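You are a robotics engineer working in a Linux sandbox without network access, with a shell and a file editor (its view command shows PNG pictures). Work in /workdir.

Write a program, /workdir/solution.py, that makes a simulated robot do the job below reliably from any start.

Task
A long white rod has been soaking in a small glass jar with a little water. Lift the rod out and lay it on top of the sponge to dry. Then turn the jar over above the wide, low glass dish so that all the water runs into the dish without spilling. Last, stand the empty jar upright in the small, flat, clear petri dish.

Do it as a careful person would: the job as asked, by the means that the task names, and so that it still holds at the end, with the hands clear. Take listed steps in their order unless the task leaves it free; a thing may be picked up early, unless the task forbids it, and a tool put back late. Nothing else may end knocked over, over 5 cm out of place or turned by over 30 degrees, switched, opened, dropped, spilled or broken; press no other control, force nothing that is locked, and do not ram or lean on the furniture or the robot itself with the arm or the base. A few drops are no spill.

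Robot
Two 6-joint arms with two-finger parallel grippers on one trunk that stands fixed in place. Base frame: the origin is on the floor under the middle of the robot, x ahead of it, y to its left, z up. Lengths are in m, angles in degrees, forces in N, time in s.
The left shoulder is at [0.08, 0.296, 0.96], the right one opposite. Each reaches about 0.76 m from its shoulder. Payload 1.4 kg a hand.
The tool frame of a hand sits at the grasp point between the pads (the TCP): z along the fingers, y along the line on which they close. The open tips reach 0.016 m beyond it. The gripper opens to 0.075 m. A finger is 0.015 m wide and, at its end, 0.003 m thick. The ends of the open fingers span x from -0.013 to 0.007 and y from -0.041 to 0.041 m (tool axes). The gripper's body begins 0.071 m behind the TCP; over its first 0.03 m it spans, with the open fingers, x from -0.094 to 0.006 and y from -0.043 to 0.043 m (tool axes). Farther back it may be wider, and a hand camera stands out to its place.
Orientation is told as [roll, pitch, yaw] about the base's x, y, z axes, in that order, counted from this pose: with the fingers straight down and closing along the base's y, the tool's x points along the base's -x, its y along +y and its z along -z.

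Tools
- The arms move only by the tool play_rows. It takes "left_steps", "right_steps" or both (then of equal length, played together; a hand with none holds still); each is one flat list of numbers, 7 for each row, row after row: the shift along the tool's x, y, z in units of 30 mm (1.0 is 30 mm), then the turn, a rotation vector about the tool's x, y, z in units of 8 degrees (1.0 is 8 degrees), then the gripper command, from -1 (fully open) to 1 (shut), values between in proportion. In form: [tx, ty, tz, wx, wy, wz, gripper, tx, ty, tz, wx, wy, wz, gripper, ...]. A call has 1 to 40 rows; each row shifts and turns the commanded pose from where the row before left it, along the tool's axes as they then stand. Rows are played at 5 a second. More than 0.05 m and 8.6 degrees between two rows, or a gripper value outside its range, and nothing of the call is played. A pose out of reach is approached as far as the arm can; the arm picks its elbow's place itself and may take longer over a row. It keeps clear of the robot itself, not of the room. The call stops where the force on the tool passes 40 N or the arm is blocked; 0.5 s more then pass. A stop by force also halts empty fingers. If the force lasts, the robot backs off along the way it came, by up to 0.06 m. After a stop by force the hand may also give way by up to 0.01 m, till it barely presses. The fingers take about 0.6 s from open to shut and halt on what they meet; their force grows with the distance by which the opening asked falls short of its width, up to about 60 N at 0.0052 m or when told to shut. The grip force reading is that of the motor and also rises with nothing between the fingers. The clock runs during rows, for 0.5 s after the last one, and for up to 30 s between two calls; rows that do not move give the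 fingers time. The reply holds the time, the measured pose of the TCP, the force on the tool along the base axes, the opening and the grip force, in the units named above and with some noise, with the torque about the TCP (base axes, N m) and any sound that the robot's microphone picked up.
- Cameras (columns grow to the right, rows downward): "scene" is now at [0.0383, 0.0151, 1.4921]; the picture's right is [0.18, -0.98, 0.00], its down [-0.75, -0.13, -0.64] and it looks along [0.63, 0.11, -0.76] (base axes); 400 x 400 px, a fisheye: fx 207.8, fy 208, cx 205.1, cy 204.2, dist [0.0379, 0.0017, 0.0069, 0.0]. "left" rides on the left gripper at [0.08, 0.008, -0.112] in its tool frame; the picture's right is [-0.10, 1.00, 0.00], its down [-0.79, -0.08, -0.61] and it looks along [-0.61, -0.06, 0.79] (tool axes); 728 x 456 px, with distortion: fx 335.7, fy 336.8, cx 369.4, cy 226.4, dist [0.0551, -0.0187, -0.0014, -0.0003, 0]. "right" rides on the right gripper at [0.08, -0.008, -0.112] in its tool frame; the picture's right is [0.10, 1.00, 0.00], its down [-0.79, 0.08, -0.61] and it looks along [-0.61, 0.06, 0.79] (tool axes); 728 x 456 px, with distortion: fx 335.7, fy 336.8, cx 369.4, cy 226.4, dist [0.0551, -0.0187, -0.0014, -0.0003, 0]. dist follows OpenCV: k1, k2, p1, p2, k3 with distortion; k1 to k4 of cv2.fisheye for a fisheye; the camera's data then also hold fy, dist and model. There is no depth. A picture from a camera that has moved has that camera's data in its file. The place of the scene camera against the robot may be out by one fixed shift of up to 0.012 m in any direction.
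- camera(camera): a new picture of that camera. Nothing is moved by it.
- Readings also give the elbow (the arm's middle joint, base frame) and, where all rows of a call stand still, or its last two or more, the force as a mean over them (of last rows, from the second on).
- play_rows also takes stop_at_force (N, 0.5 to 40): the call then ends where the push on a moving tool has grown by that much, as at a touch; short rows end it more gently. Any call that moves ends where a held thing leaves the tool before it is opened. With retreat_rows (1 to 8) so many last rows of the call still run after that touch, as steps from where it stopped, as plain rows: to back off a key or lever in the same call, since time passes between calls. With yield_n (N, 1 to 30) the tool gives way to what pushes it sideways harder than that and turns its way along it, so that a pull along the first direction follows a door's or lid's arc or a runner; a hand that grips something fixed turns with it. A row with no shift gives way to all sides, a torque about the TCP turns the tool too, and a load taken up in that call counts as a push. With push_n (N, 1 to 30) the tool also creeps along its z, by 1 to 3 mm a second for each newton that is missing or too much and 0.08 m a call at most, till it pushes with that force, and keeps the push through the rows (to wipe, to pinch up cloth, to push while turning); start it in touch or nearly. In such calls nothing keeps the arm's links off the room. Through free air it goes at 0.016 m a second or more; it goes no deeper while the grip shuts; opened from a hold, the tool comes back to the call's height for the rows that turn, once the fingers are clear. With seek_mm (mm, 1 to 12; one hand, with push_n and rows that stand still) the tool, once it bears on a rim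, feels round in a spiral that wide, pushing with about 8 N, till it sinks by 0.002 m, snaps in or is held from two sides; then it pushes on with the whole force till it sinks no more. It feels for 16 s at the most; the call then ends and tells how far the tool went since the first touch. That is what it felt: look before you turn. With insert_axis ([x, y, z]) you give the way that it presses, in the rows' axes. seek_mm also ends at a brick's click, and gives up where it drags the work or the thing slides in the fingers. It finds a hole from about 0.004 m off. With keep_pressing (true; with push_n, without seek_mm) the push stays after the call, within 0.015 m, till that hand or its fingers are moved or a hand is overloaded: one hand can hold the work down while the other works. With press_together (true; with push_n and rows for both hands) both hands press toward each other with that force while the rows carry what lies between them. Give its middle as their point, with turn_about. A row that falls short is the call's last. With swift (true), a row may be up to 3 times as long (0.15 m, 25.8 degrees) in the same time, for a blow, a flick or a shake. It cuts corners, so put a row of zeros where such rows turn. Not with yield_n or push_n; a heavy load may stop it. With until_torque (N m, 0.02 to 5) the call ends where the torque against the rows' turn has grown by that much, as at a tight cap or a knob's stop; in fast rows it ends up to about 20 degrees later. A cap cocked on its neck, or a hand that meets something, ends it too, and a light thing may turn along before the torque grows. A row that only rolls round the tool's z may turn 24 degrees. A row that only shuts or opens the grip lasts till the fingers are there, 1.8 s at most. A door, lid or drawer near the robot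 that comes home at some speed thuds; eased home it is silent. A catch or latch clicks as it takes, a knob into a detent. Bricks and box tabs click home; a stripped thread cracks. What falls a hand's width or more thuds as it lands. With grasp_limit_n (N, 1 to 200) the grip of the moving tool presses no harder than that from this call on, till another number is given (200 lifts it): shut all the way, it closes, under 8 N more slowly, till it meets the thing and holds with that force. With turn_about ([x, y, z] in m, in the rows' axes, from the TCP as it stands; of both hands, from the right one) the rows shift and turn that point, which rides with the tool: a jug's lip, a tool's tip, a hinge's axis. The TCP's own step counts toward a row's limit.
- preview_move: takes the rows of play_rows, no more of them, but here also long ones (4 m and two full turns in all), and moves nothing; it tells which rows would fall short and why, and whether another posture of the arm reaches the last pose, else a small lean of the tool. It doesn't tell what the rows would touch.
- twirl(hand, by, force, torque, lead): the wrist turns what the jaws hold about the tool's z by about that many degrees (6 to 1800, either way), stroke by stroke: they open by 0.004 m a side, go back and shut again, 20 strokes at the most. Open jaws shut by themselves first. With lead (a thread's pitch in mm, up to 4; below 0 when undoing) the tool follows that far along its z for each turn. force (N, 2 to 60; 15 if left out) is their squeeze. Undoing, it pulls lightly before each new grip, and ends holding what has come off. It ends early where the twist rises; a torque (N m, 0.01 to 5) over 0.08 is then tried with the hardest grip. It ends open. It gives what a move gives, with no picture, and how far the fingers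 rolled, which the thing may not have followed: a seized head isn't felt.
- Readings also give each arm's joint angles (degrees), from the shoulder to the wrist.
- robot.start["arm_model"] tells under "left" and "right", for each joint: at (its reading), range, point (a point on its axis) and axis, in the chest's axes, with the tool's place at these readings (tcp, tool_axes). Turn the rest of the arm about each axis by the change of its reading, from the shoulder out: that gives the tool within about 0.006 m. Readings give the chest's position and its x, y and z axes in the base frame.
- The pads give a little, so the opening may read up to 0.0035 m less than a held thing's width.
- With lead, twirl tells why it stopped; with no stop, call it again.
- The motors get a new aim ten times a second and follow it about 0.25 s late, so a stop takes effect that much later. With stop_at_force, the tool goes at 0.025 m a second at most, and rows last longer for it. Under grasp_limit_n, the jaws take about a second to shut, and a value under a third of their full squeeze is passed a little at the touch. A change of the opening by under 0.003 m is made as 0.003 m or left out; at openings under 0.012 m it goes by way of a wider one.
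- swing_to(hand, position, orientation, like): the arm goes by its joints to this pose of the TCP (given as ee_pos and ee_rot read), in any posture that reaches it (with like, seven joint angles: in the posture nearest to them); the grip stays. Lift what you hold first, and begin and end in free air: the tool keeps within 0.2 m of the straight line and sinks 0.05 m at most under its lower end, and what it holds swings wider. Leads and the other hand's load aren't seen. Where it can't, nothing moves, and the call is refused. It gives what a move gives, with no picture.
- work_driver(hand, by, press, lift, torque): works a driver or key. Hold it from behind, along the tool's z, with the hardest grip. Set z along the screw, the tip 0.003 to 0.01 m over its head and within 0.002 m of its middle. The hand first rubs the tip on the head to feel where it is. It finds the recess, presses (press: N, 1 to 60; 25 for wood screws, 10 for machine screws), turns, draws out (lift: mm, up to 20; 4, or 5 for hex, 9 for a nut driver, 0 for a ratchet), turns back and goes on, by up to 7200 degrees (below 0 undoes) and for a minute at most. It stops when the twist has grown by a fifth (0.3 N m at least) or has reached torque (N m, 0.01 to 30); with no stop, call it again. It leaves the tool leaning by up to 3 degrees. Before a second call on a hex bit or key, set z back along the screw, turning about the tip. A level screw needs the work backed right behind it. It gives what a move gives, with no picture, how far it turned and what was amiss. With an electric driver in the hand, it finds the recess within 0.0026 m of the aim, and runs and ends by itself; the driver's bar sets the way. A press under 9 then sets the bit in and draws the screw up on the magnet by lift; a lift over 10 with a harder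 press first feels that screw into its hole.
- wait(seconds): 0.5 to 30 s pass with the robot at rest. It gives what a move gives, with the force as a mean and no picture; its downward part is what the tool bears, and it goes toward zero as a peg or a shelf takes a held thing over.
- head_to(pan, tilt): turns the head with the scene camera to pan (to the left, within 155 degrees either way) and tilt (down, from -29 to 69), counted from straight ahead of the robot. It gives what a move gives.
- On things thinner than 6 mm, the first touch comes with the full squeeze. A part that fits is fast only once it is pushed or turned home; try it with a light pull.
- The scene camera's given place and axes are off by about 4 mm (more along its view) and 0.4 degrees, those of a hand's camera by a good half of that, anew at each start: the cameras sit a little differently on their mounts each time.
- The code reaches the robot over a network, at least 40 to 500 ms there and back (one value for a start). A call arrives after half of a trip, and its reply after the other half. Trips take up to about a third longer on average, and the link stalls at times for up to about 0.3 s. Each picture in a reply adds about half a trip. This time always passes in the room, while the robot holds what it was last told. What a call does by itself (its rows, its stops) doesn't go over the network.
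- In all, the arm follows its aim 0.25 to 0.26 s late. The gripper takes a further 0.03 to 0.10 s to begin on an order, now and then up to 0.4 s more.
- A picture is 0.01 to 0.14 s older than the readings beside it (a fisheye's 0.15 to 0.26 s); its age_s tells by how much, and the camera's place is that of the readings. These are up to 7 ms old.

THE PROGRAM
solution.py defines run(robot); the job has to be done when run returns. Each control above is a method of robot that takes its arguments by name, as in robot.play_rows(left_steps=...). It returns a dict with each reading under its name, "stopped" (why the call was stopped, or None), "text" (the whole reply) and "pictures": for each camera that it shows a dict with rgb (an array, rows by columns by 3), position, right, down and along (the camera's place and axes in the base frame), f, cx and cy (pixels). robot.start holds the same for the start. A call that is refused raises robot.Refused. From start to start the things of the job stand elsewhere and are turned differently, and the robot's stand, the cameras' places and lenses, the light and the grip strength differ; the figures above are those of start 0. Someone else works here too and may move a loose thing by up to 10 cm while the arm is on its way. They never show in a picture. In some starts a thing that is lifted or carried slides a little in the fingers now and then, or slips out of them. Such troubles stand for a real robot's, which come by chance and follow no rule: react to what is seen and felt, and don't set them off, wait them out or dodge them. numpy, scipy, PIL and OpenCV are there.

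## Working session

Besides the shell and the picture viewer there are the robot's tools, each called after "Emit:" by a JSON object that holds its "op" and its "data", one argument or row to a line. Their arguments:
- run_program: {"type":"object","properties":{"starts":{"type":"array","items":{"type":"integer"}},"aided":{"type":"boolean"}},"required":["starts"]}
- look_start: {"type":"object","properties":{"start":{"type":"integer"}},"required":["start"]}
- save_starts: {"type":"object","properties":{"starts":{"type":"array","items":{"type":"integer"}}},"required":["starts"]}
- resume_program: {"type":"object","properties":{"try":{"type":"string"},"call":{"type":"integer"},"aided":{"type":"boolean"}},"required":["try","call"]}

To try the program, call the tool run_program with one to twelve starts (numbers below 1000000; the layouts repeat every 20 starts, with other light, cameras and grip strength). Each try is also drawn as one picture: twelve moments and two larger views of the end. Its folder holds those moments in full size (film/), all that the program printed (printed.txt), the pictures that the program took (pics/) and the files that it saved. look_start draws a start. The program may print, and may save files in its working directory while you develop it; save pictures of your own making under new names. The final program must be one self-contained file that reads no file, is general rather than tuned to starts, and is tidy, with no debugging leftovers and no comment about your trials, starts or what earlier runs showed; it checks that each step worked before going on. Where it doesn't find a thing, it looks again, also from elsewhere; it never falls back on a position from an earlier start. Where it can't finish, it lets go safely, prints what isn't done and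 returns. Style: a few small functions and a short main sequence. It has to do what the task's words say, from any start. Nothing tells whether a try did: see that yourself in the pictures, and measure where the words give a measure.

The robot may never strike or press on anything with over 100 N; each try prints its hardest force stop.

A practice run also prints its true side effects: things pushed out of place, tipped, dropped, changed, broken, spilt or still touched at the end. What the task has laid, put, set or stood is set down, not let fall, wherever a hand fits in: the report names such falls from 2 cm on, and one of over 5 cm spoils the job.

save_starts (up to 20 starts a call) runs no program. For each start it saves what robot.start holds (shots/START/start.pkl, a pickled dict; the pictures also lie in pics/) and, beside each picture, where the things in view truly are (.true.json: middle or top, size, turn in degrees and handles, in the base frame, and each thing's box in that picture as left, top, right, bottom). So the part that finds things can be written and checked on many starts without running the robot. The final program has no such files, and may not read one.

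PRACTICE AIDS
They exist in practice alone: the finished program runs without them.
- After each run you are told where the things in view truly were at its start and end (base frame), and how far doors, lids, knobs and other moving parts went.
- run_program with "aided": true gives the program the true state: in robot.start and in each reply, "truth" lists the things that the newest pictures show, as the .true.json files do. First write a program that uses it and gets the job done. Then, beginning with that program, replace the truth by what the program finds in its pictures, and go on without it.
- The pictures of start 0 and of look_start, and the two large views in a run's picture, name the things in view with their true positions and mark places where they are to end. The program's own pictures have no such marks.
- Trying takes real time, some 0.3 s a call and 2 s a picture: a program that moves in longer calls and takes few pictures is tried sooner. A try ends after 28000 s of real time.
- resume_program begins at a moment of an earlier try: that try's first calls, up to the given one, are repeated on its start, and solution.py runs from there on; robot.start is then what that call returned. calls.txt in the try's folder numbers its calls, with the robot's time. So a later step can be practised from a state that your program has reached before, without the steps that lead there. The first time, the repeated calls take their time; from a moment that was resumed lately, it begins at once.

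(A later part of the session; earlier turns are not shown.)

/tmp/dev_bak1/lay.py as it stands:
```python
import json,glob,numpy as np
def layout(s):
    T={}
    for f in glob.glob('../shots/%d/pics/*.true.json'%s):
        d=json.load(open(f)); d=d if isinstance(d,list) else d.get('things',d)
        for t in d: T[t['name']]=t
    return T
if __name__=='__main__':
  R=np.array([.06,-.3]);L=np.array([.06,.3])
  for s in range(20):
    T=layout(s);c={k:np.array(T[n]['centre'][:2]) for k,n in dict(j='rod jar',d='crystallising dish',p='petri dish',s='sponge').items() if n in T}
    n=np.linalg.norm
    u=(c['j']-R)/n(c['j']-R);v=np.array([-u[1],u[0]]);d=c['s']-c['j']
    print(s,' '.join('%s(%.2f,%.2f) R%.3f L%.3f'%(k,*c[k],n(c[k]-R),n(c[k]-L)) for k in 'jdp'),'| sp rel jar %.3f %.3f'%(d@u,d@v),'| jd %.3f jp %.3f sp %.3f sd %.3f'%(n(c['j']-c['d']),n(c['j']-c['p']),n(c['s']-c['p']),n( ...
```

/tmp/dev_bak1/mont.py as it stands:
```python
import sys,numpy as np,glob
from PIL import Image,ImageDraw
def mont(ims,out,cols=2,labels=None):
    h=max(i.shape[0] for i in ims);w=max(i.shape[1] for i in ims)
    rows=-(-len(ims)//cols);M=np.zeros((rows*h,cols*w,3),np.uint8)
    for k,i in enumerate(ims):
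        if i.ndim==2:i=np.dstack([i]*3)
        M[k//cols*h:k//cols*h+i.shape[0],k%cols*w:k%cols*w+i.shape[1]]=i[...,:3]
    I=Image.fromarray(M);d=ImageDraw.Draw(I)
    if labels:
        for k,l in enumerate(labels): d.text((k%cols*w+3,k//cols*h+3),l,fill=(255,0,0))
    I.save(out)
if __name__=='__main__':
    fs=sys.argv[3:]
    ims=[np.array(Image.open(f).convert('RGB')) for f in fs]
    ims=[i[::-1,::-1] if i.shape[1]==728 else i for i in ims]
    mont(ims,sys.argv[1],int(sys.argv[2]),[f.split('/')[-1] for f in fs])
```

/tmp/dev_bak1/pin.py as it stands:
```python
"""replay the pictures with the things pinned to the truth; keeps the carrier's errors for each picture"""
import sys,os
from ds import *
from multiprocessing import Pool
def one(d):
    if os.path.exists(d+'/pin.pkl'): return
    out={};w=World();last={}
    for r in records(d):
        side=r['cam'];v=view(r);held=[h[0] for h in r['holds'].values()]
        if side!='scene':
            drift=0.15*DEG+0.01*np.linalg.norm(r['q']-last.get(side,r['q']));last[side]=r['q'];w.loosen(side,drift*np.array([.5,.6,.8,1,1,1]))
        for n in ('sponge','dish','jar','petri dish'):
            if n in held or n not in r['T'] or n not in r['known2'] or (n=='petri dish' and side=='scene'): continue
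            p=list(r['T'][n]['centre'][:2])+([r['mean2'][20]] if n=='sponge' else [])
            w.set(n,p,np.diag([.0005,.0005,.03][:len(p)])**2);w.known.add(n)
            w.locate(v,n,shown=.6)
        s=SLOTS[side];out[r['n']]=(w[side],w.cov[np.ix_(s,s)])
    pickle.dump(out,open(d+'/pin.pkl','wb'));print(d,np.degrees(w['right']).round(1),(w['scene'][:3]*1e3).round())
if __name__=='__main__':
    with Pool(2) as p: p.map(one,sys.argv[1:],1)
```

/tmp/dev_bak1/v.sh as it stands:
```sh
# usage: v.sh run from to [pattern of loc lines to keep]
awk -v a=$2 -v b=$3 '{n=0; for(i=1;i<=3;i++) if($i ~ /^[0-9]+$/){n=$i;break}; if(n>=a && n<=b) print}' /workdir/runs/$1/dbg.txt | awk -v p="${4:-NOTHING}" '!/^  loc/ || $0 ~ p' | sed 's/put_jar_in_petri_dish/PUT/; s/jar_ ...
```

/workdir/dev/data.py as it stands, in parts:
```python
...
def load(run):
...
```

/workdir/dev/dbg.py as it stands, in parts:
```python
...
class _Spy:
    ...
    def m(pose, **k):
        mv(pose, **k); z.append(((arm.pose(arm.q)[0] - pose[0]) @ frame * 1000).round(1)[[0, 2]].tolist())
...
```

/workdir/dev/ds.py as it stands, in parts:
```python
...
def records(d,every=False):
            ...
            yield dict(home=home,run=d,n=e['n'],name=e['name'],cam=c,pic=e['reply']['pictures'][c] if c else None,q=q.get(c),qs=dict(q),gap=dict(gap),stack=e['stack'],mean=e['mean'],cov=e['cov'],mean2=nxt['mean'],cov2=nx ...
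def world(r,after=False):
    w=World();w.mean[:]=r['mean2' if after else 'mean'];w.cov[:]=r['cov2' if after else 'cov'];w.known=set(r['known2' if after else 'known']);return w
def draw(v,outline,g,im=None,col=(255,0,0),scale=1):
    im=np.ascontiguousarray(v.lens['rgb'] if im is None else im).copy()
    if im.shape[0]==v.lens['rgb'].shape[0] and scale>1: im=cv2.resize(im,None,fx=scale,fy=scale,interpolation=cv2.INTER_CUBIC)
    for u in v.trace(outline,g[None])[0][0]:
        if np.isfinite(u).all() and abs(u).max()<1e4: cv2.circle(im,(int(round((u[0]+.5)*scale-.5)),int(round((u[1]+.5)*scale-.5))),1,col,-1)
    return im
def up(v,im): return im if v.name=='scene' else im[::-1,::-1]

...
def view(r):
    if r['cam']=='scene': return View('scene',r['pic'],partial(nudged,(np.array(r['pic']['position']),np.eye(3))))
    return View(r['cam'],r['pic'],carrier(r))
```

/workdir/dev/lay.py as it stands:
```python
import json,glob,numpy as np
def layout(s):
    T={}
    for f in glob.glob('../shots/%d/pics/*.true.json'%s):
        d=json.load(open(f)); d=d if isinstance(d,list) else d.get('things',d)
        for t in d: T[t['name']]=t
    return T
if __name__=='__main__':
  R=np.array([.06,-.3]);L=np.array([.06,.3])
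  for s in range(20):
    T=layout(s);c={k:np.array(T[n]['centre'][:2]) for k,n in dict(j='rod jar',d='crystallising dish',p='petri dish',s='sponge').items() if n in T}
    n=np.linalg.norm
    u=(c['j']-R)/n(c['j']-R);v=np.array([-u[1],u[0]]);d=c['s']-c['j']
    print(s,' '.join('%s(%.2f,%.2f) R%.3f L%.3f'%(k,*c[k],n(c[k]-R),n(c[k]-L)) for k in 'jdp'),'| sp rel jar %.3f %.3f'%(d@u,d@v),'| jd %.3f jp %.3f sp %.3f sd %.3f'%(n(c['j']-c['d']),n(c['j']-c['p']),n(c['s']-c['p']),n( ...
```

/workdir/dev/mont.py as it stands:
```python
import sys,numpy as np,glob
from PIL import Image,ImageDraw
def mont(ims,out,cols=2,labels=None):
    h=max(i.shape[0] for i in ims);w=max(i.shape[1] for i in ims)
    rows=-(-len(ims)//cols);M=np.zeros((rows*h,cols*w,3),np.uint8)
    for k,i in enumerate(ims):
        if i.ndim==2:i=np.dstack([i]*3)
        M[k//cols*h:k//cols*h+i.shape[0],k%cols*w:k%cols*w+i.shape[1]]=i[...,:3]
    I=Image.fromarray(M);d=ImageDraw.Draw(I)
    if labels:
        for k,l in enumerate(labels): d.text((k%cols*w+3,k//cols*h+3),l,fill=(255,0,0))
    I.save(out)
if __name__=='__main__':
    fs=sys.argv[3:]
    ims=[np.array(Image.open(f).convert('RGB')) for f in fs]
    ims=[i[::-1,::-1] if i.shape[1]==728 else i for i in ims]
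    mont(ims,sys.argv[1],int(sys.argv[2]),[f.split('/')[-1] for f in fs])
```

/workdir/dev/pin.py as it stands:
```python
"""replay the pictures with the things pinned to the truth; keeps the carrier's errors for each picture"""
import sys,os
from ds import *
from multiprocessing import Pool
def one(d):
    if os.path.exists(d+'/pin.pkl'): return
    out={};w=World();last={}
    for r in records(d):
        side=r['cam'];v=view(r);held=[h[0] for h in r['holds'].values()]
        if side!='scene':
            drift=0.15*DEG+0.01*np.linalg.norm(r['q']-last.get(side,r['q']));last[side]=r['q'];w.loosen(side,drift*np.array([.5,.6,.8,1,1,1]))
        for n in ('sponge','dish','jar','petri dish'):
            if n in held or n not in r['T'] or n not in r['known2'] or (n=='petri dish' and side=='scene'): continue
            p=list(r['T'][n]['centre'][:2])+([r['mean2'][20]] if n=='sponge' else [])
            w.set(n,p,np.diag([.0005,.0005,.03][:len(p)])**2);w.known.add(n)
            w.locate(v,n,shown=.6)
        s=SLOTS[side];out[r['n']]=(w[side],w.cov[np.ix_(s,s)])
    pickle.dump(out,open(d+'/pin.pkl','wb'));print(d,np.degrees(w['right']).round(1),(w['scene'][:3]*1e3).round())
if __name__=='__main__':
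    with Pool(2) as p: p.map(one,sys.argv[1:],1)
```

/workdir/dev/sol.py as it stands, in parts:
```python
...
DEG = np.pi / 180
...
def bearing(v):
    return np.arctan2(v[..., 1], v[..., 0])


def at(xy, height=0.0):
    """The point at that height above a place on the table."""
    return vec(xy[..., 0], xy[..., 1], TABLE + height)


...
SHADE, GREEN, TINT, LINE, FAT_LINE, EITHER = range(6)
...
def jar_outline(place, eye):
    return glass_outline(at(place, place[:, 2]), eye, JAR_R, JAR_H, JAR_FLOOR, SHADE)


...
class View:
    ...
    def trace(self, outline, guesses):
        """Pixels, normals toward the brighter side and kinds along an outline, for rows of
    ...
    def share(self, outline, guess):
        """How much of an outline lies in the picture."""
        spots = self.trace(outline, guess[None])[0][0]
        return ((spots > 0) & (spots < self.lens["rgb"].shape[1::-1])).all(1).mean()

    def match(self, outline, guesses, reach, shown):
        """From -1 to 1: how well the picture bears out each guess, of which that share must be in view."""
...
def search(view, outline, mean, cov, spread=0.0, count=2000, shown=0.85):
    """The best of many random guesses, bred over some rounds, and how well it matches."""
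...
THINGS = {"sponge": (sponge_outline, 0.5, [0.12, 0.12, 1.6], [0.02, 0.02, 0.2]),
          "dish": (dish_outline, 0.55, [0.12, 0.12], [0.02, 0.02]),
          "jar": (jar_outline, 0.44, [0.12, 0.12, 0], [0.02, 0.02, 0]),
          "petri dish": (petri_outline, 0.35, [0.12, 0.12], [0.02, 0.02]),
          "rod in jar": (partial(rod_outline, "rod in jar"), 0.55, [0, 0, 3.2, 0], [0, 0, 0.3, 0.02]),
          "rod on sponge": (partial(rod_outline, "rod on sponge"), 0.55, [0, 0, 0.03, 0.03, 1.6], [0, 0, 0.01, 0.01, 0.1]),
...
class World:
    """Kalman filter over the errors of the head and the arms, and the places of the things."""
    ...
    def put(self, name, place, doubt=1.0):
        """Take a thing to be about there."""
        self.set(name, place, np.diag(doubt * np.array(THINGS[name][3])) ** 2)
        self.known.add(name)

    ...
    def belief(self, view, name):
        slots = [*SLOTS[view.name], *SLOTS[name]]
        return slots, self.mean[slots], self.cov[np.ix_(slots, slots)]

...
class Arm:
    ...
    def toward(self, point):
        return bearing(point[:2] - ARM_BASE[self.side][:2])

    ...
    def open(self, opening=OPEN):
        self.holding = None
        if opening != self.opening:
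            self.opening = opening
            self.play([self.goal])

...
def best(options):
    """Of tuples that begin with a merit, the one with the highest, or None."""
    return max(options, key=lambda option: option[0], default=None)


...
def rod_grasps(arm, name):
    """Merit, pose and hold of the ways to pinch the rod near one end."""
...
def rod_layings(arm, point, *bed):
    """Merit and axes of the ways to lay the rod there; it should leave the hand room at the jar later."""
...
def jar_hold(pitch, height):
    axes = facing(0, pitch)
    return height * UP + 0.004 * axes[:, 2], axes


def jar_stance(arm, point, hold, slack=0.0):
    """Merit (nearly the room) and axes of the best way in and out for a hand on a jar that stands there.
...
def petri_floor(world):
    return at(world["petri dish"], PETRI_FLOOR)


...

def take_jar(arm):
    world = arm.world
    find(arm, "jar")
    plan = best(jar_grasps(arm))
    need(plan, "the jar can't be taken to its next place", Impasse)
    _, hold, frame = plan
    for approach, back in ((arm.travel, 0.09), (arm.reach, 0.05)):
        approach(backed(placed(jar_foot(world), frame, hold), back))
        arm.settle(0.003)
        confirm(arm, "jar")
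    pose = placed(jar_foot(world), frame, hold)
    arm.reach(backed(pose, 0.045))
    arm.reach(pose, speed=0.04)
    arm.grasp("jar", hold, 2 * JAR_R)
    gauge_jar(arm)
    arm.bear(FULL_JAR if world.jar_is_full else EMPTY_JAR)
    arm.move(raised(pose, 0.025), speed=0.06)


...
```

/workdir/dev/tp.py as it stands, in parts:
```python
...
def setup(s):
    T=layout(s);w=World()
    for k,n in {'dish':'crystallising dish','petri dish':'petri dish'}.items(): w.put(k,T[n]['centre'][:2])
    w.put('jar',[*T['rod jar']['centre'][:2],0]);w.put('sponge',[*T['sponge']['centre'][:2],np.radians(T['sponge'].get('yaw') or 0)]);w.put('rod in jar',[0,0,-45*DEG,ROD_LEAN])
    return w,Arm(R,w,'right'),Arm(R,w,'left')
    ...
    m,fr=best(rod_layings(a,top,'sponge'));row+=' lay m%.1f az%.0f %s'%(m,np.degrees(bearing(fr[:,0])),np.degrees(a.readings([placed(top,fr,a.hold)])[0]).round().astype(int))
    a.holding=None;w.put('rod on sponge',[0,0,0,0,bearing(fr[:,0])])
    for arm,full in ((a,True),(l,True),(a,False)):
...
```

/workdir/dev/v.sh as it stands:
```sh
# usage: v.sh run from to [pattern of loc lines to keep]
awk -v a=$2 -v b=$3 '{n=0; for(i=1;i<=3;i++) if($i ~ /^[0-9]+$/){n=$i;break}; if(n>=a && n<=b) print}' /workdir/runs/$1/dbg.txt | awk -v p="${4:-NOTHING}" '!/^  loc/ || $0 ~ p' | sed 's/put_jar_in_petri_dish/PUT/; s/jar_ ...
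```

View /workdir/runs/031_start2/film.png

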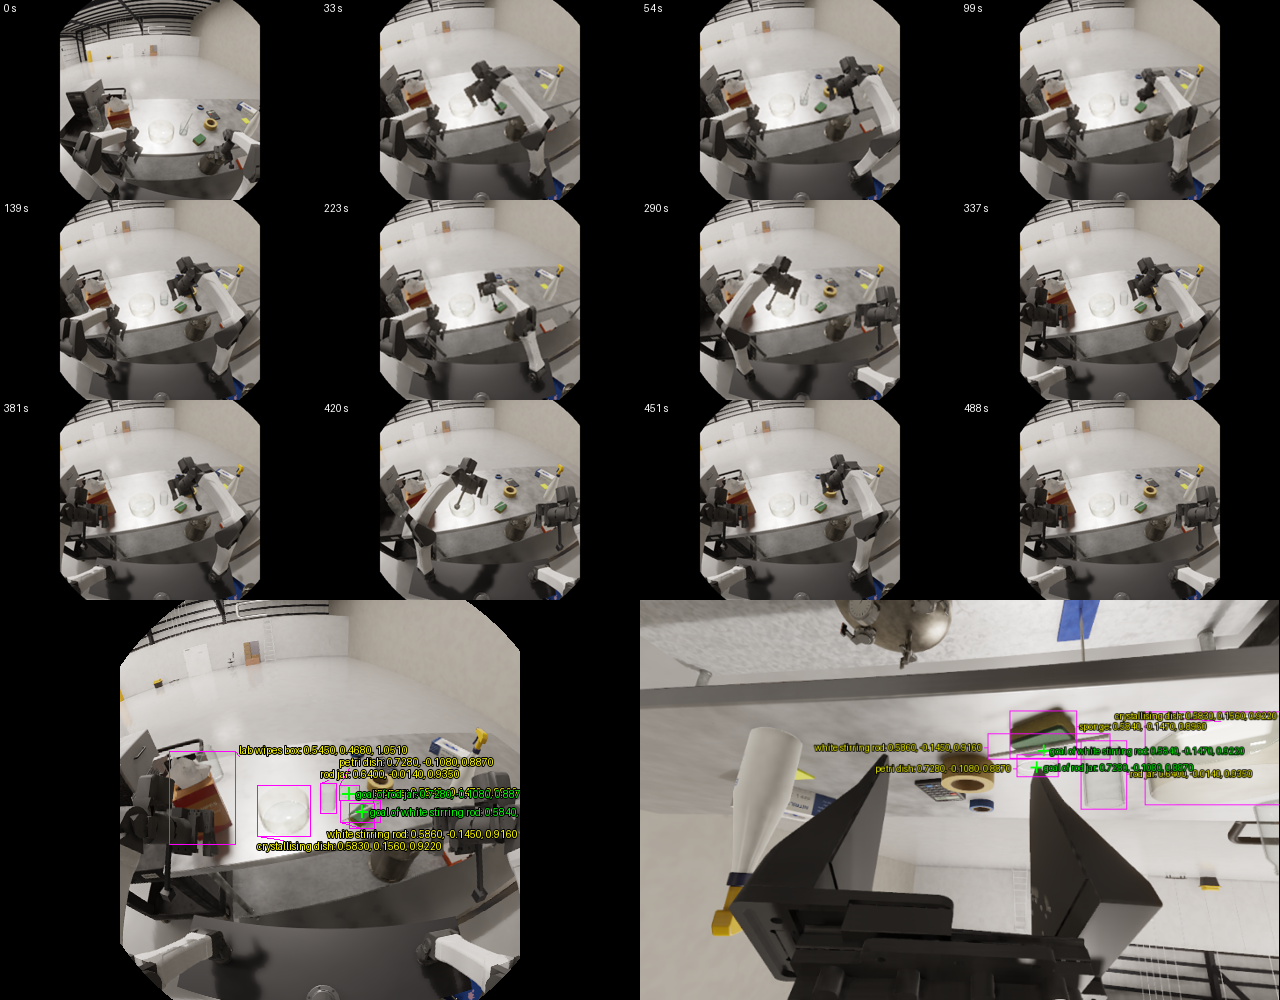

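```bash
cd /workdir/dev; for s in 3 17; do sh v.sh 031_start$s 40 260 "(JUMP)" | cut -c1-120 | grep -v -e settle -e "~" -e "lower>" | awk '{printf "%s | ", $0} END{print ""}' | sed 's/find>spot/F/g; s/empty_jar>//g; s/take_jar/TJ/g'; echo; done
```

```text
== 42 102.6 dry_rod>lay_rod>release_rod | == 46 114.6 rod_is_drying>find_rod>spot | == 50 122.3 TJ>F | TROUBLE 52 the jar can't be taken to its next place | == 53 129.3 park | == 54 138.2 TJ>F | == 57 143.9 TJ |  gauge 66 [0.45] None hold [ 0.3 2. 61.6] pitch 33.4 roll -0.1 jar at [0.677 0.019 0.936] tilt 0.9 | == 69 176.1 pour | TROUBLE 75 the petri dish can't be reached | == 76 212.6 let_go>hover |  lower 80 True [[0.3, 3.8], [1.2, -1.5], [1.1, -3.7], [0.4, -4.5], [0.5, -4.4], [1.6, -2.5], [0.8, -7.7]] hold z 61.6 |  lower 87 True [[1.3, -6.0], [1.1, -4.6], [3.4, 1.7]] hold z 61.6 | == 91 252.5 let_go>set_down | == 95 263.2 IS_IN>F | == 101 274.8 PUT>TJ>F | TROUBLE 103 the jar can't be taken to its next place | == 104 282.8 park | == 105 293.3 IS_IN>F | == 111 306.2 PUT>TJ>F | == 114 314.9 PUT>TJ |  gauge 123 [0.58] None hold [ 4.3 1.1 83.1] pitch 28.3 roll -0.3 jar at [0.678 0.018 0.937] tilt 0.7 | == 126 348.7 PUT>stand_jar>F | == 129 353.8 PUT>stand_jar>hover |  lower 129 True [[-0.1, 2.3], [-0.3, 4.2], [-0.3, 3.8], [-0.1, 4.6]] hold z 83.1 | == 134 372.5 PUT>stand_jar |  gauge 138 [0.45] None hold [-0.4 -0.9 83.2] pitch 29.5 roll 0.0 jar at [ 0.634 -0.175 0.964] tilt 0.9 |  lower 140 True [[0.3, 2.6], [0.5, 4.9], [0.3, 4.8]] hold z 83.2 | == 144 394.2 PUT>stand_jar>set_down | == 148 404.9 IS_IN>F |  loc 152 scene jar JUMP [0.55, 0.65] [ 0.609 -0.174 0.004] [-14. 4.] | == 154 416.0 PUT>TJ>F |  loc 156 right jar JUMP [-0.05, 0.64] [ 0.628 -0.178 0.004] [ 5. -0.] |  loc 158 scene jar JUMP [0.53, 0.63] [ 0.609 -0.174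 0.004] [-14. 4.] |  loc 159 right jar JUMP [0.07, 0.57] [ 0.628 -0.179 0.004] [ 5. -1.] |  loc 161 scene jar JUMP [0.51, 0.66] [ 0.608 -0.174 0.004] [-15. 4.] |  loc 162 right jar JUMP [-0.02, 0.62] [ 0.628 -0.178 0.004] [ 5. -0.] | == 166 448.3 PUT>TJ | == 170 463.7 PUT>TJ>look_again>F |  loc 171 scene jar JUMP [0.55, 0.64] [ 0.607 -0.174 0.004] [-16. 4.] |  loc 172 right jar JUMP [-0.04, 0.67] [ 0.626 -0.179 0.004] [ 3. -1.] |  loc 174 scene jar JUMP [0.54, 0.64] [ 0.608 -0.174 0.004] [-15. 4.] |  loc 175 right jar JUMP [0.13, 0.6] [ 0.626 -0.18 0.004] [ 3. -2.] |  loc 177 scene jar JUMP [0.53, 0.64] [ 0.607 -0.174 0.004] [-16. 4.] |  loc 178 right jar JUMP [0.04, 0.61] [ 0.626 -0.179 0.004] [ 3. -1.] | == 182 491.7 PUT>TJ>look_again | == 183 501.1 PUT>TJ |  gauge 188 [0.52] None hold [ 2.9 -0.3 68.2] pitch 37.0 roll -0.5 jar at [ 0.627 -0.178 0.935] tilt 3.3 | == 191 518.9 PUT>stand_jar>F | == 194 525.4 PUT>stand_jar>hover |  lower 194 True [[1.0, 0.1], [0.5, -2.5], [1.1, -2.5], [0.8, -1.9], [0.7, -1.3], [1.1, 3.8]] hold z 68.2 | == 201 550.3 PUT>stand_jar |  gauge 205 [0.51] None hold [ 2.9 -0.2 67.5] pitch 36.0 roll -0.1 jar at [ 0.628 -0.179 0.965] tilt 1.1 |  lower 207 True [[0.3, 0.5], [0.2, 2.7], [0.2, 4.7]] hold z 67.5 | == 211 572.6 PUT>stand_jar>set_down | == 215 583.1 IS_IN>F | == 221 594.3 rod_is_drying>find_rod>spot | == 224 601.9 park | 

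== 42 91.7 dry_rod>take_rod | == 52 116.4 dry_rod>take_rod>draw_out | == 53 120.8 dry_rod>lay_rod | == 62 142.9 dry_rod>lay_rod>look_again>F | == 65 149.8 dry_rod>lay_rod>look_again | == 66 159.4 dry_rod>lay_rod>release_rod | == 71 170.8 rod_is_drying>find_rod>spot | == 75 178.1 TJ>F | TROUBLE 77 the jar can't be taken to its next place | == 78 185.9 park | == 79 195.3 TJ>F | == 82 200.2 TJ |  gauge 93 [0.44] None hold [ 1. -1.4 68.3] pitch 27.1 roll 0.5 jar at [0.639 0.057 0.929] tilt 1.8 | == 96 237.5 pour | == 103 273.9 PUT>stand_jar>F | == 109 285.6 PUT>stand_jar>hover |  lower 111 True [[-0.5, 3.1], [-0.2, 2.0], [0.2, 1.6], [-0.1, 3.7], [0.8, 1.6]] hold z 68.3 | == 117 310.1 PUT>stand_jar |  gauge 122 [0.45] None hold [ 0.1 -1.3 69.3] pitch 29.1 roll 1.2 jar at [ 0.572 -0.164 0.958] tilt 1.1 |  lower 123 True [[-0.2, -4.3], [-0.7, -3.7], [0.4, -5.7]] hold z 69.3 | == 127 331.0 PUT>stand_jar>set_down | == 131 341.4 IS_IN>F | == 140 359.1 PUT>TJ>F |  loc 153 scene jar JUMP [0.62] [ 0.561 -0.15 0.004] [-8. 7.] | == 158 401.9 PUT>TJ |  gauge 166 [0.46] None hold [ 4.3 -1.5 65.8] pitch 29.7 roll 0.3 jar at [ 0.572 -0.156 0.939] tilt 2.1 | == 169 432.3 PUT>stand_jar>F | TROUBLE 174 the petri dish can't be reached | == 175 442.8 let_go>hover |  lower 175 True [[0.2, 0.4], [0.2, -6.2], [-0.7, -5.7], [-1.0, -8.9], [-0.7, -5.2], [-1.9, 3.8]] hold z 65.8 |  lower 181 True [[-0.5, -4.3], [0.6, -2.2], [3.2, 4.8]] hold z 65.8 | == 185 474.1 let_go>set_down | == 189 484.4 IS_IN>F | == 198 502.0 rod_is_drying>find_rod>spot | == 201 509.2 park | 
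```

```bash
cd /workdir/dev; sh v.sh 031_start17 117 157 "(left|scene) (jar|petri)" | cut -c1-120 | grep -v -e "lower>"; sh v.sh 031_start17 24 66 "right (rod|sponge)" | cut -c1-120 | grep -v "~"
```

```text
== 117 310.1 PUT>stand_jar
 ~ 117 rod jar [0.54, -0.134, 0.989] tilt 2
 settle 117 0 left [ 1.5 -1. -0.8] q [-42. 45. 59. 15. -1. -0.]
 ~ 119 rod jar [0.572, -0.162, 0.975] tilt 2
 ~ 120 rod jar [0.572, -0.162, 0.966] tilt 2
 settle 119 1 left [-0.1 -0.2 0.7] q [-42. 61. 34. 23. -1. -0.]
 loc 121 left petri dish OK [0.75] [ 0.573 -0.162] [-1. 2.]
 gauge 122 [0.45] None hold [ 0.1 -1.3 69.3] pitch 29.1 roll 1.2 jar at [ 0.572 -0.164 0.958] tilt 1.1
 settle 123 0 left [-0.9 -0.2 -1.9] q [-41. 64. 29. 27. -0. -1.]
 ~ 124 rod jar [0.572, -0.161, 0.957] tilt 4
 ~ 125 rod jar [0.572, -0.161, 0.951] tilt 4
 ~ 126 rod jar [0.572, -0.161, 0.943] tilt 3
 lower 123 True [[-0.2, -4.3], [-0.7, -3.7], [0.4, -5.7]] hold z 69.3
== 127 331.0 PUT>stand_jar>set_down
 ~ 127 rod jar [0.572, -0.161, 0.941] tilt 3
 ~ 129 rod jar [0.569, -0.157, 0.939] tilt 0
== 131 341.4 IS_IN>find>spot
 loc 132 scene jar OK [0.6, 0.61] [ 0.561 -0.15 0.004] [-8. 7.]
 loc 133 left petri dish OK [0.53] [ 0.574 -0.162] [-0. 2.]
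 loc 133 left jar -- [0.36, 0.38] [ 0.561 -0.15 0.004] [-8. 7.]
 loc 135 scene jar -- [0.0, 0.34] [ 0.561 -0.15 0.004] [-8. 7.]
 loc 136 left petri dish OK [0.48] [ 0.574 -0.162] [-0. 2.]
 loc 136 left jar OK [0.48, 0.48] [ 0.563 -0.151 0.004] [-6. 6.]
 loc 138 scene jar OK [0.59, 0.6] [ 0.562 -0.151 0.004] [-7. 6.]
 loc 139 left jar -- [0.28] [ 0.562 -0.151 0.004] [-7. 6.]
 loc 139 left petri dish OK [0.54, 0.56] [ 0.573 -0.162] [-1. 2.]
== 140 359.1 PUT>take_jar>find>spot
 loc 141 scene jar OK [0.59, 0.61] [ 0.562 -0.151 0.004] [-7. 6.]
 loc 142 left petri dish OK [0.38] [ 0.573 -0.162] [-1. 2.]
 loc 142 left jar -- [0.37, 0.38] [ 0.562 -0.151 0.004] [-7. 6.]
 loc 144 scene jar -- [0.02, 0.35] [ 0.562 -0.151 0.004] [-7. 6.]
 loc 145 left petri dish OK [0.54] [ 0.573 -0.162] [-1. 2.]
 loc 145 left jar -- [0.44, 0.51] [ 0.562 -0.151 0.004] [-7. 6.]
 loc 147 scene jar OK [0.63, 0.63] [ 0.562 -0.151 0.004] [-7. 6.]
 loc 148 left petri dish OK [0.52] [ 0.573 -0.162] [-1. 2.]
 loc 148 left jar -- [0.27, 0.33] [ 0.562 -0.151 0.004] [-7. 6.]
 loc 150 scene jar OK [0.62, 0.62] [ 0.562 -0.151 0.004] [-7. 6.]
 loc 151 left petri dish OK [0.56] [ 0.573 -0.162] [-1. 2.]
 loc 151 left jar -- [0.35, 0.44] [ 0.562 -0.151 0.004] [-7. 6.]
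 loc 153 scene jar JUMP [0.62] [ 0.561 -0.15 0.004] [-8. 7.]
 loc 154 left petri dish OK [0.55] [ 0.573 -0.162] [-1. 2.]
 loc 154 left jar -- [0.34, 0.36] [ 0.561 -0.15 0.004] [-8. 7.]
 loc 156 scene jar -- [-0.0, 0.07] [ 0.561 -0.15 0.004] [-8. 7.]
 loc 157 left petri dish OK [0.6] [ 0.573 -0.162] [-1. 2.]
 loc 157 left jar OK [0.43, 0.52] [ 0.571 -0.157 0.004] [ 2. -0.]
 loc 26 right sponge OK [0.83] [ 0.538 -0.005 0.269] [3. 3.]
 loc 29 right sponge OK [0.85] [ 0.538 -0.005 0.27 ] [3. 3.]
 loc 32 right sponge -- [-0.0] [ 0.538 -0.006 0.269] [3. 2.]
 loc 35 right sponge OK [0.69] [ 0.537 -0.006 0.269] [2. 2.]
== 36 79.8 rod_is_drying>find_rod>spot
 loc 38 right sponge OK [0.69] [ 0.537 -0.006 0.269] [2. 2.]
 loc 38 right rod in jar JUMP [0.93] [ 0.641 0.06 -0.823 0.451] 
 loc 41 right sponge OK [0.86] [ 0.537 -0.006 0.27 ] [2. 2.]
 loc 41 right rod in jar OK [0.94, 0.95] [ 0.641 0.06 -0.821 0.452] 
== 42 91.7 dry_rod>take_rod
 settle 42 0 left [ 1. -2.1 1.9] q [ 27. 32. 82. -13. -4. 25.]
 loc 43 right sponge -- [-0.0] [ 0.537 -0.006 0.27 ] [2. 2.]
 loc 43 right rod in jar OK [0.68] [ 0.641 0.06 -0.822 0.452] 
 settle 44 2 left [ 0.5 -0.4 -2.4] q [ 25. 31. 87. -21. 4. 24.]
 settle 46 0 left [ 0.5 -0.4 -2.4] q [ 25. 31. 87. -21. 4. 24.]
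 loc 47 right sponge -- [-0.0] [ 0.538 -0.005 0.27 ] [3. 3.]
 loc 47 right rod in jar OK [0.7] [ 0.641 0.06 -0.821 0.452] 
 settle 49 1 left [-0.2 -0.4 2.8] q [ 25. 46. 63. -12. 3. 24.]
== 52 116.4 dry_rod>take_rod>draw_out
== 53 120.8 dry_rod>lay_rod
 loc 55 right sponge OK [0.67] [ 0.537 -0.006 0.27 ] [2. 2.]
 settle 57 3 left [-0.4 -1.4 -0. ] q [ 43. 43. 60. 53. 1. -87.]
 loc 61 right sponge -- [0.48] [ 0.537 -0.006 0.27 ] [2. 2.]
== 62 142.9 dry_rod>lay_rod>look_again>find>spot
 loc 64 right sponge OK [0.55, 0.44] [ 0.537 -0.006 0.269] [2. 2.]
== 65 149.8 dry_rod>lay_rod>look_again
== 66 159.4 dry_rod>lay_rod>release_rod
 settle 66 1 left [0.5 0.4 1. ] q [ 43. 43. 64. 48. 1. -87.]
```

```bash
cd /workdir/dev; python3 - <<'E'
s=open('ds.py').read()
s=s.replace("def world(r,after=False):\n    w=World();","def world(r,after=False):\n    w=World();assert len(r['mean'])==37;")
open('ds.py','w').write(s)
s=open('pin.py').read()
s=s.replace("p=list(r['T'][n]['centre'][:2])+([r['mean2'][20]] if n=='sponge' else [])","p=list(r['T'][n]['centre'][:2])+([r['mean2'][20]] if n=='sponge' else [r['T'][n]['centre'][2]-.935] if n=='jar' else [])").replace("[.0005,.0005,.03][:len(p)]","[.0005,.0005,.03 if n=='sponge' else .0005][:len(p)]")
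open('pin.py','w').write(s)
E
time python3 pin.py ../runs/031_*
```

```text
../runs/031_start10 [ 0.8  1.6 -1.7 -0.3 -0.3  5.3] [-5.  3.  7.]
../runs/031_start2 [ 1.2 -1.4  0.3  1.4 -0.4  2.4] [-11.  -9.   3.]
../runs/031_start5 [-0.2  0.8 -2.   6.4  1.5  0.1] [ 0. -2.  4.]
../runs/031_start8 [ 0.8  0.1 -1.7  4.9 -1.6  0.5] [-1. -5.  9.]
../runs/031_start17 [ 1.6 -1.   0.   0.8 -3.2  0.4] [5. 7. 1.]
../runs/031_start3 [ 0.4  1.4 -1.1 -0.3 -1.1 -0.9] [-1. -5.  2.]
real	3m39.541s
user	6m23.472s
sys	0m2.346s
```

```bash
cd /workdir/dev; cat > jt2.py <<'E'
"""true and false scores of the jar in hand pictures, by reach"""
import sys,pickle
from ds import *
from multiprocessing import Pool
np.set_printoptions(precision=2,suppress=True,linewidth=200)
RE=(1.5,2.,2.5,3.,4.)
def job(d):
    pin=pickle.load(open(d+'/pin.pkl','rb'));out=[];full=True;seen={}
    for r in records(d,True):
        if 'pour' in r['stack'] and r['name']=='wait': full=False
        if not r['cam'] or r['cam']=='scene' or any(h[0]=='jar' for h in r['holds'].values()) or 'jar' not in r['T'] or 'jar' not in r['known2']: continue
        t=r['T']['jar']['centre'];state='full' if full else 'petri' if t[2]>.937 else 'empty'
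        v=view(r);e,c=pin[r['n']];m=np.r_[e,t[:2],t[2]-.935];cov=np.diag([0]*6+[.003,.003,.0005])**2;cov[:6,:6]=c+np.eye(6)*(.2*DEG)**2
        if v.share(jar_outline,m)<.75: continue
        dist=np.linalg.norm(v.eye-t);key=(state,dist<.26,r['cam']);seen[key]=seen.get(key,0)+1
        if seen[key]>4: continue
        g,s=search(v,jar_outline,m,cov,shown=.7)
        T=[v.match(jar_outline,g[None],k,.7)[0] for k in RE]
        F=np.zeros(len(RE))
        for dx,dy in ((0,.16),(0,-.16)):
            m2=m.copy();m2[6:8]+=dx,dy
            g2,_=search(v,jar_outline,m2,cov,[.12,.12,0],6000)
            if np.linalg.norm(g2[6:8]-t[:2])>.03: F=np.maximum(F,[v.match(jar_outline,g2[None],k,.85)[0] for k in RE])
        out.append((d[8:],key,r['n'],T,F))
    return out
if __name__=='__main__':
    with Pool(2) as p: O=sum(p.map(job,sorted(glob.glob('../runs/031_*')+['../runs/030_start8','../runs/030_start17']),1),[])
    pickle.dump(O,open('jt2.pkl','wb'))
    for k in sorted({(o[0],o[1]) for o in O},key=lambda k:(k[1][:2],k[0])):
        S=[o for o in O if (o[0],o[1])==k];print(k[0],*k[1],len(S),'min',np.min([o[3] for o in S],0),'false max',np.max([o[4] for o in S],0))
E
time python3 jt2.py
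```

```text
031_start2 empty False left 4 min [0.6  0.59 0.55 0.51 0.47] false max [0.44 0.44 0.44 0.44 0.39]
031_start2 empty False right 4 min [0.63 0.62 0.6  0.57 0.53] false max [0.38 0.36 0.35 0.32 0.29]
031_start3 empty False left 3 min [0.61 0.59 0.56 0.53 0.48] false max [0.37 0.38 0.38 0.35 0.35]
031_start3 empty False right 3 min [0.73 0.69 0.66 0.65 0.57] false max [0.39 0.39 0.37 0.36 0.32]
031_start3 empty True right 2 min [0.83 0.79 0.77 0.72 0.6 ] false max [0.58 0.56 0.52 0.45 0.33]
030_start17 full False right 4 min [0.62 0.61 0.6  0.58 0.5 ] false max [0.38 0.39 0.39 0.4  0.39]
030_start8 full False right 4 min [0.53 0.53 0.51 0.49 0.43] false max [0.38 0.4  0.39 0.4  0.38]
031_start10 full False right 4 min [0.64 0.63 0.59 0.56 0.48] false max [0.4  0.42 0.42 0.41 0.36]
031_start17 full False left 1 min [0.62 0.59 0.53 0.48 0.46] false max [0.35 0.33 0.31 0.29 0.19]
031_start17 full False right 4 min [0.64 0.63 0.62 0.6  0.54] false max [0.35 0.37 0.37 0.37 0.33]
031_start2 full False right 4 min [0.66 0.64 0.61 0.58 0.5 ] false max [0.41 0.41 0.41 0.41 0.39]
031_start3 full False left 1 min [0.67 0.65 0.6  0.56 0.5 ] false max [0.35 0.36 0.35 0.35 0.38]
031_start3 full False right 4 min [0.63 0.61 0.58 0.53 0.5 ] false max [0.52 0.52 0.52 0.5  0.49]
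031_start5 full False right 4 min [0.59 0.57 0.56 0.54 0.5 ] false max [0.44 0.47 0.47 0.43 0.3 ]
031_start8 full False right 4 min [0.52 0.51 0.5  0.48 0.4 ] false max [0.39 0.38 0.39 0.39 0.39]
030_start17 full True right 2 min [0.74 0.75 0.74 0.71 0.55] false max [0.57 0.57 0.56 0.55 0.45]
030_start8 full True right 2 min [0.72 0.69 0.65 0.61 0.53] false max [0.46 0.46 0.42 0.38 0.32]
031_start10 full True right 2 min [0.7  0.66 0.58 0.49 0.28] false max [0.46 0.42 0.43 0.42 0.38]
031_start17 full True left 2 min [0.7  0.66 0.57 0.46 0.22] false max [0.58 0.58 0.57 0.55 0.51]
031_start2 full True right 3 min [0.76 0.75 0.69 0.61 0.45] false max [0.55 0.54 0.53 0.52 0.48]
031_start3 full True left 2 min [0.77 0.75 0.71 0.67 0.51] false max [0.61 0.62 0.62 0.58 0.51]
031_start5 full True right 2 min [0.73 0.71 0.67 0.6  0.44] false max [0.58 0.56 0.51 0.41 0.28]
031_start8 full True right 2 min [0.65 0.62 0.59 0.56 0.45] false max [0.47 0.48 0.47 0.47 0.42]
030_start17 petri False right 4 min [0.54 0.51 0.49 0.41 0.3 ] false max [0.36 0.37 0.37 0.38 0.36]
030_start8 petri False right 4 min [0.6  0.59 0.57 0.58 0.55] false max [0.38 0.36 0.36 0.35 0.31]
031_start10 petri False right 3 min [0.64 0.63 0.61 0.58 0.57] false max [0.36 0.37 0.36 0.37 0.37]
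031_start17 petri False left 4 min [0.3  0.29 0.27 0.23 0.15] false max [0.5  0.46 0.44 0.44 0.39]
031_start3 petri False right 4 min [0.57 0.54 0.53 0.49 0.29] false max [0.41 0.41 0.4  0.39 0.36]
031_start5 petri False right 3 min [0.64 0.63 0.61 0.55 0.33] false max [0.39 0.36 0.33 0.3  0.27]
031_start8 petri False right 3 min [0.57 0.56 0.55 0.54 0.47] false max [0.35 0.35 0.36 0.36 0.36]
030_start8 petri True right 3 min [0.56 0.58 0.56 0.54 0.48] false max [0.51 0.51 0.48 0.48 0.42]
031_start17 petri True left 2 min [0.61 0.59 0.54 0.45 0.28] false max [0.45 0.46 0.43 0.37 0.21]
031_start3 petri True right 2 min [0.61 0.59 0.58 0.57 0.5 ] false max [0.63 0.6  0.58 0.59 0.59]
real	0m58.101s
user	1m48.606s
sys	0m0.996s
```

```bash
cd /workdir/dev; cat > pv.py <<'E'
"""pv.py run thing n...: crops of pictures with the believed outline after the look"""
import sys
from ds import *
from mont import mont
d='../runs/'+sys.argv[1];name=sys.argv[2];ns=list(map(int,sys.argv[3:]));ims=[];lab=[]
for r in records(d):
    if r['n'] in ns:
        v=view(r);w=world(r,True);g=w.belief(v,name)[1];o=THINGS[name][0]
        u=v.trace(o,g[None])[0][0];c=np.clip(u.mean(0),[160,130],[r['pic']['rgb'].shape[1]-160,r['pic']['rgb'].shape[0]-130]).astype(int)
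        im=draw(v,o,g)[c[1]-130:c[1]+130,c[0]-160:c[0]+160];ims.append(up(v,im));lab.append(str(r['n']))
mont(ims,'/tmp/a.png',4,lab)
E
python3 pv.py 031_start17 jar 133 136 139 142 145 148 151 154 157 160 162 163 191 194 197
```

```text
(no output)
```

View /tmp/a.png

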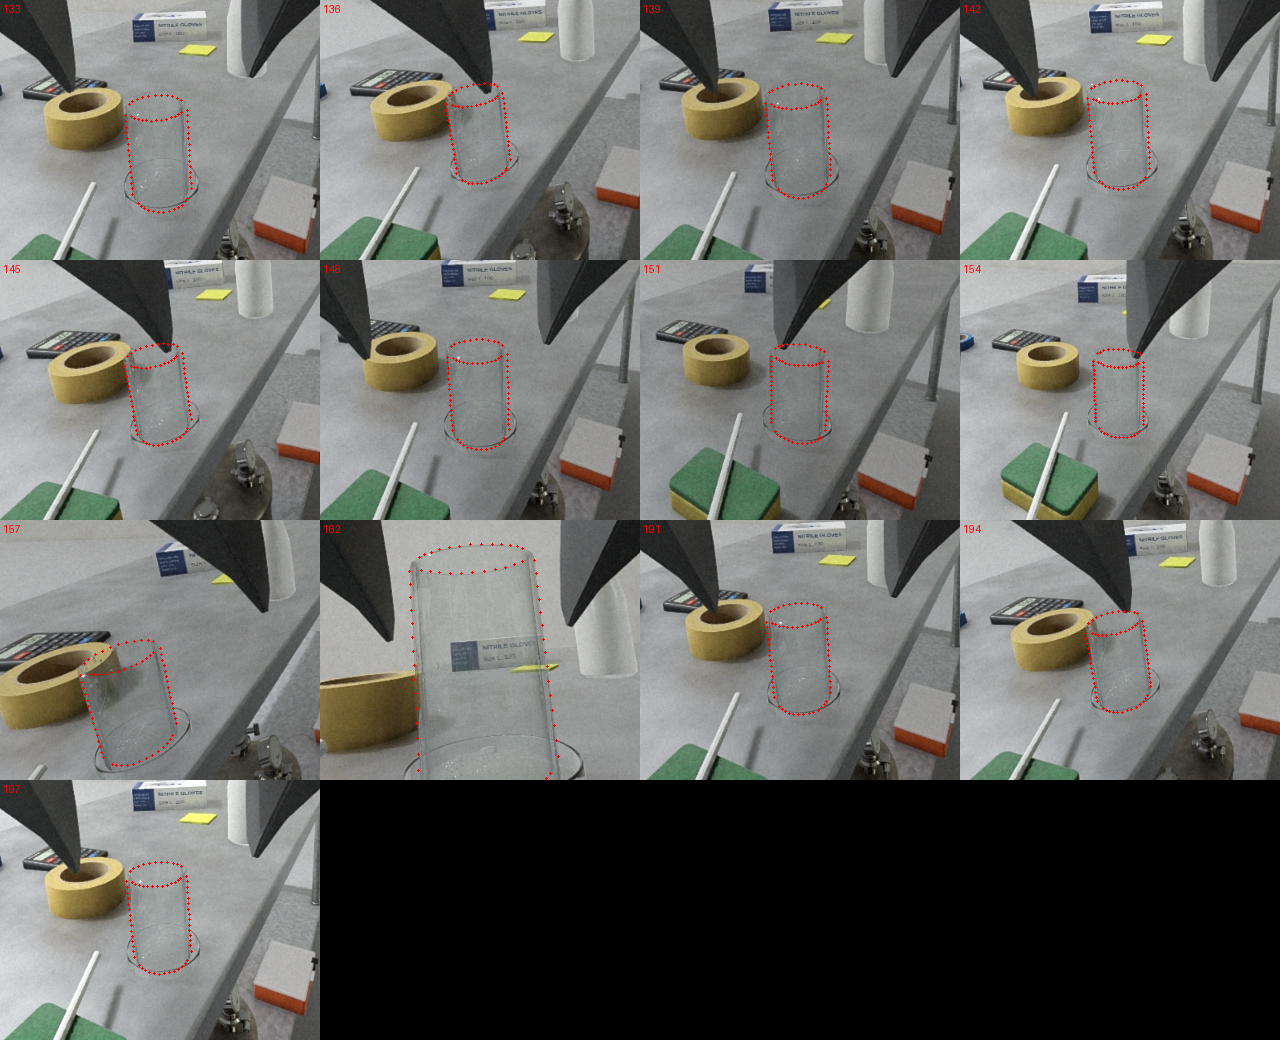

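```bash
cd /workdir/dev; cat > jt3.py <<'E'
import sys,pickle
from ds import *
from mont import mont
np.set_printoptions(precision=2,suppress=True,linewidth=200)
ims=[]
for d,ns in (('031_start17',(133,148,151,191)),('031_start2',(102,108)),('031_start3',(150,97)),('031_start5',(105,))):
    d='../runs/'+d;pin=pickle.load(open(d+'/pin.pkl','rb'))
    for r in records(d):
        if r['n'] not in ns or r['cam']=='scene': continue
        t=r['T']['jar']['centre'];v=view(r);e,c=pin[r['n']];m=np.r_[e,t[:2],t[2]-.935];cov=np.diag([0]*6+[.002,.002,.0005])**2;cov[:6,:6]=c+np.eye(6)*(.1*DEG)**2
        g,s=search(v,jar_outline,m,cov,shown=.7)
        print(d[8:],r['n'],r['cam'],'%.2f'%s,np.array([v.match(lambda p,e:[jar_outline(p,e)[k]],g[None],1.5,.5)[0] for k in range(5)]))
        u=v.trace(jar_outline,g[None])[0][0].mean(0).astype(int)
        L=np.nan_to_num(v.layers[SHADE])[max(u[1]-80,0):u[1]+80,u[0]-60:u[0]+60][::-1,::-1]
        ims.append(cv2.resize(np.uint8(np.clip(128+L*25,0,255)),None,fx=3,fy=3,interpolation=cv2.INTER_CUBIC))
mont(ims,'/tmp/a.png',4)
E
python3 jt3.py
```

```text
031_start17 133 left 0.35 [ 0.89  0.33  0.48 -0.07  0.11]
031_start17 148 left 0.36 [0.82 0.34 0.19 0.24 0.18]
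031_start17 151 left 0.44 [0.86 0.7  0.03 0.13 0.42]
031_start17 191 left 0.33 [ 0.8   0.28  0.17  0.4  -0.03]
031_start3 97 left 0.60 [0.91 0.91 0.14 0.36 0.59]
031_start3 150 right 0.67 [0.89 0.97 0.44 0.61 0.37]
031_start5 105 right 0.65 [0.93 0.93 0.36 0.57 0.39]
```

View /tmp/a.png

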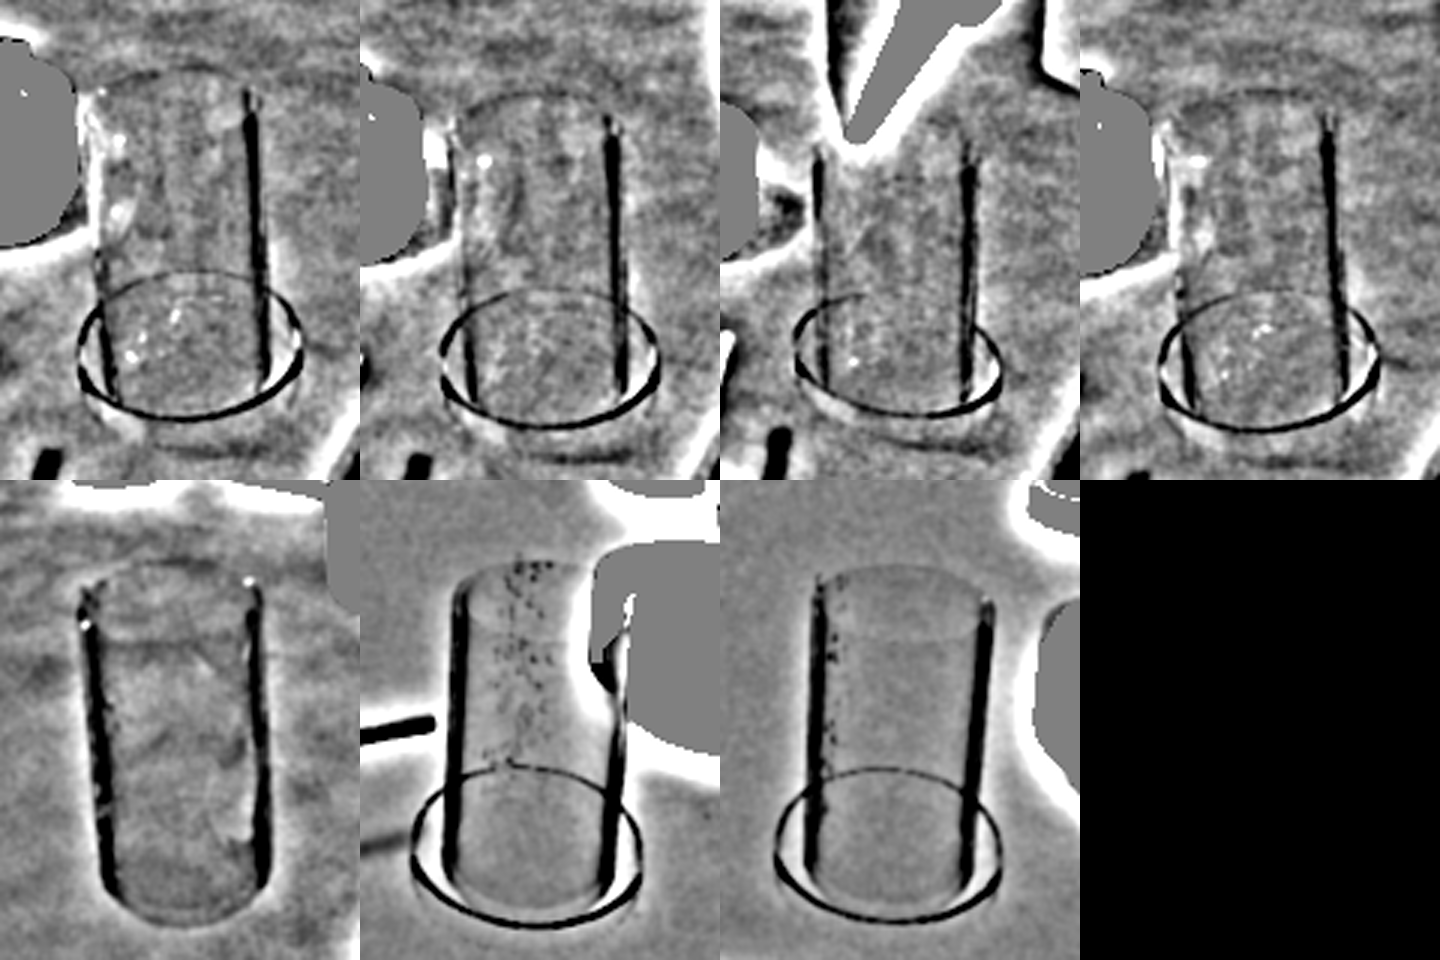

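```bash
cd /workdir/dev; cat > /tmp/l2.py <<'E'
import sys;sys.path.insert(0,'/workdir/dev')
from tp import *
w,a,l=setup(2)
g=best(rod_grasps(a,'rod in jar'));a.holding,a.hold='rod',g[2];w.known.discard('rod in jar');top=at(w['sponge'],.036)
L={}
for m,fr in rod_layings(a,top,'sponge'):
    az=round(np.degrees(bearing(fr[:,0])));L[az]=max(L.get(az,-9),round(m,2))
print(L)
a.holding=None
for dx in (0,.007):
  w['petri dish']=np.array([.728+dx,-.108]);w['sponge']=[.583+dx,-.146,w['sponge'][2]]
  for az in (-30,-40,-50,-70,-100,-130):
    w.put('rod on sponge',[0,0,0,0,az*DEG]);row=[]
    for h in (.075,.085,.093,.099):
        b=max(((jar_stance(a,petri_floor(w),jar_hold(p*DEG,h)),p) for p in range(19,41,1)),key=lambda x:x[0][0])
        row.append('h%.0f p%d sw%.0f %.1f'%(h*1e3,b[1],np.degrees(bearing(b[0][1][:,0])-a.toward(petri_floor(w))),b[0][0]*1e3))
    print(dx,az,row)
E
python3 /tmp/l2.py
```

```text
{90: np.float64(1.7), 100: np.float64(1.75), 110: np.float64(1.77), 120: np.float64(1.68), 130: np.float64(1.58), 140: np.float64(1.34), -100: np.float64(-0.25), -90: np.float64(1.08), -80: np.float64(1.67), -70: np.float64(1.79), -60: np.float64(1.87), -50: np.float64(1.87)}
0 -30 ['h75 p21 sw30 1.6', 'h85 p26 sw-15 6.4', 'h93 p27 sw0 11.7', 'h99 p26 sw0 15.2']
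0 -40 ['h75 p29 sw0 -1.1', 'h85 p28 sw0 6.3', 'h93 p27 sw0 11.7', 'h99 p26 sw0 15.2']
0 -50 ['h75 p29 sw0 -1.1', 'h85 p28 sw0 6.3', 'h93 p27 sw0 11.7', 'h99 p26 sw0 15.2']
0 -70 ['h75 p29 sw0 -1.1', 'h85 p28 sw0 6.3', 'h93 p27 sw0 11.7', 'h99 p26 sw0 15.2']
0 -100 ['h75 p21 sw30 1.0', 'h85 p20 sw30 6.4', 'h93 p27 sw0 11.7', 'h99 p26 sw0 15.2']
0 -130 ['h75 p21 sw30 4.4', 'h85 p27 sw10 7.7', 'h93 p25 sw15 12.5', 'h99 p26 sw0 15.2']
0.007 -30 ['h75 p19 sw30 0.1', 'h85 p24 sw-15 1.9', 'h93 p23 sw-15 7.3', 'h99 p25 sw0 12.6']
0.007 -40 ['h75 p19 sw-30 -2.9', 'h85 p26 sw0 1.2', 'h93 p25 sw0 6.6', 'h99 p25 sw0 12.6']
0.007 -50 ['h75 p27 sw0 -6.3', 'h85 p26 sw0 1.2', 'h93 p25 sw0 6.6', 'h99 p25 sw0 12.6']
0.007 -70 ['h75 p27 sw0 -6.3', 'h85 p26 sw0 1.2', 'h93 p25 sw0 6.6', 'h99 p25 sw0 12.6']
0.007 -100 ['h75 p19 sw30 -4.3', 'h85 p26 sw0 1.2', 'h93 p25 sw0 6.6', 'h99 p25 sw0 12.6']
0.007 -130 ['h75 p19 sw30 3.0', 'h85 p25 sw10 3.8', 'h93 p24 sw10 8.3', 'h99 p23 sw15 13.3']
```

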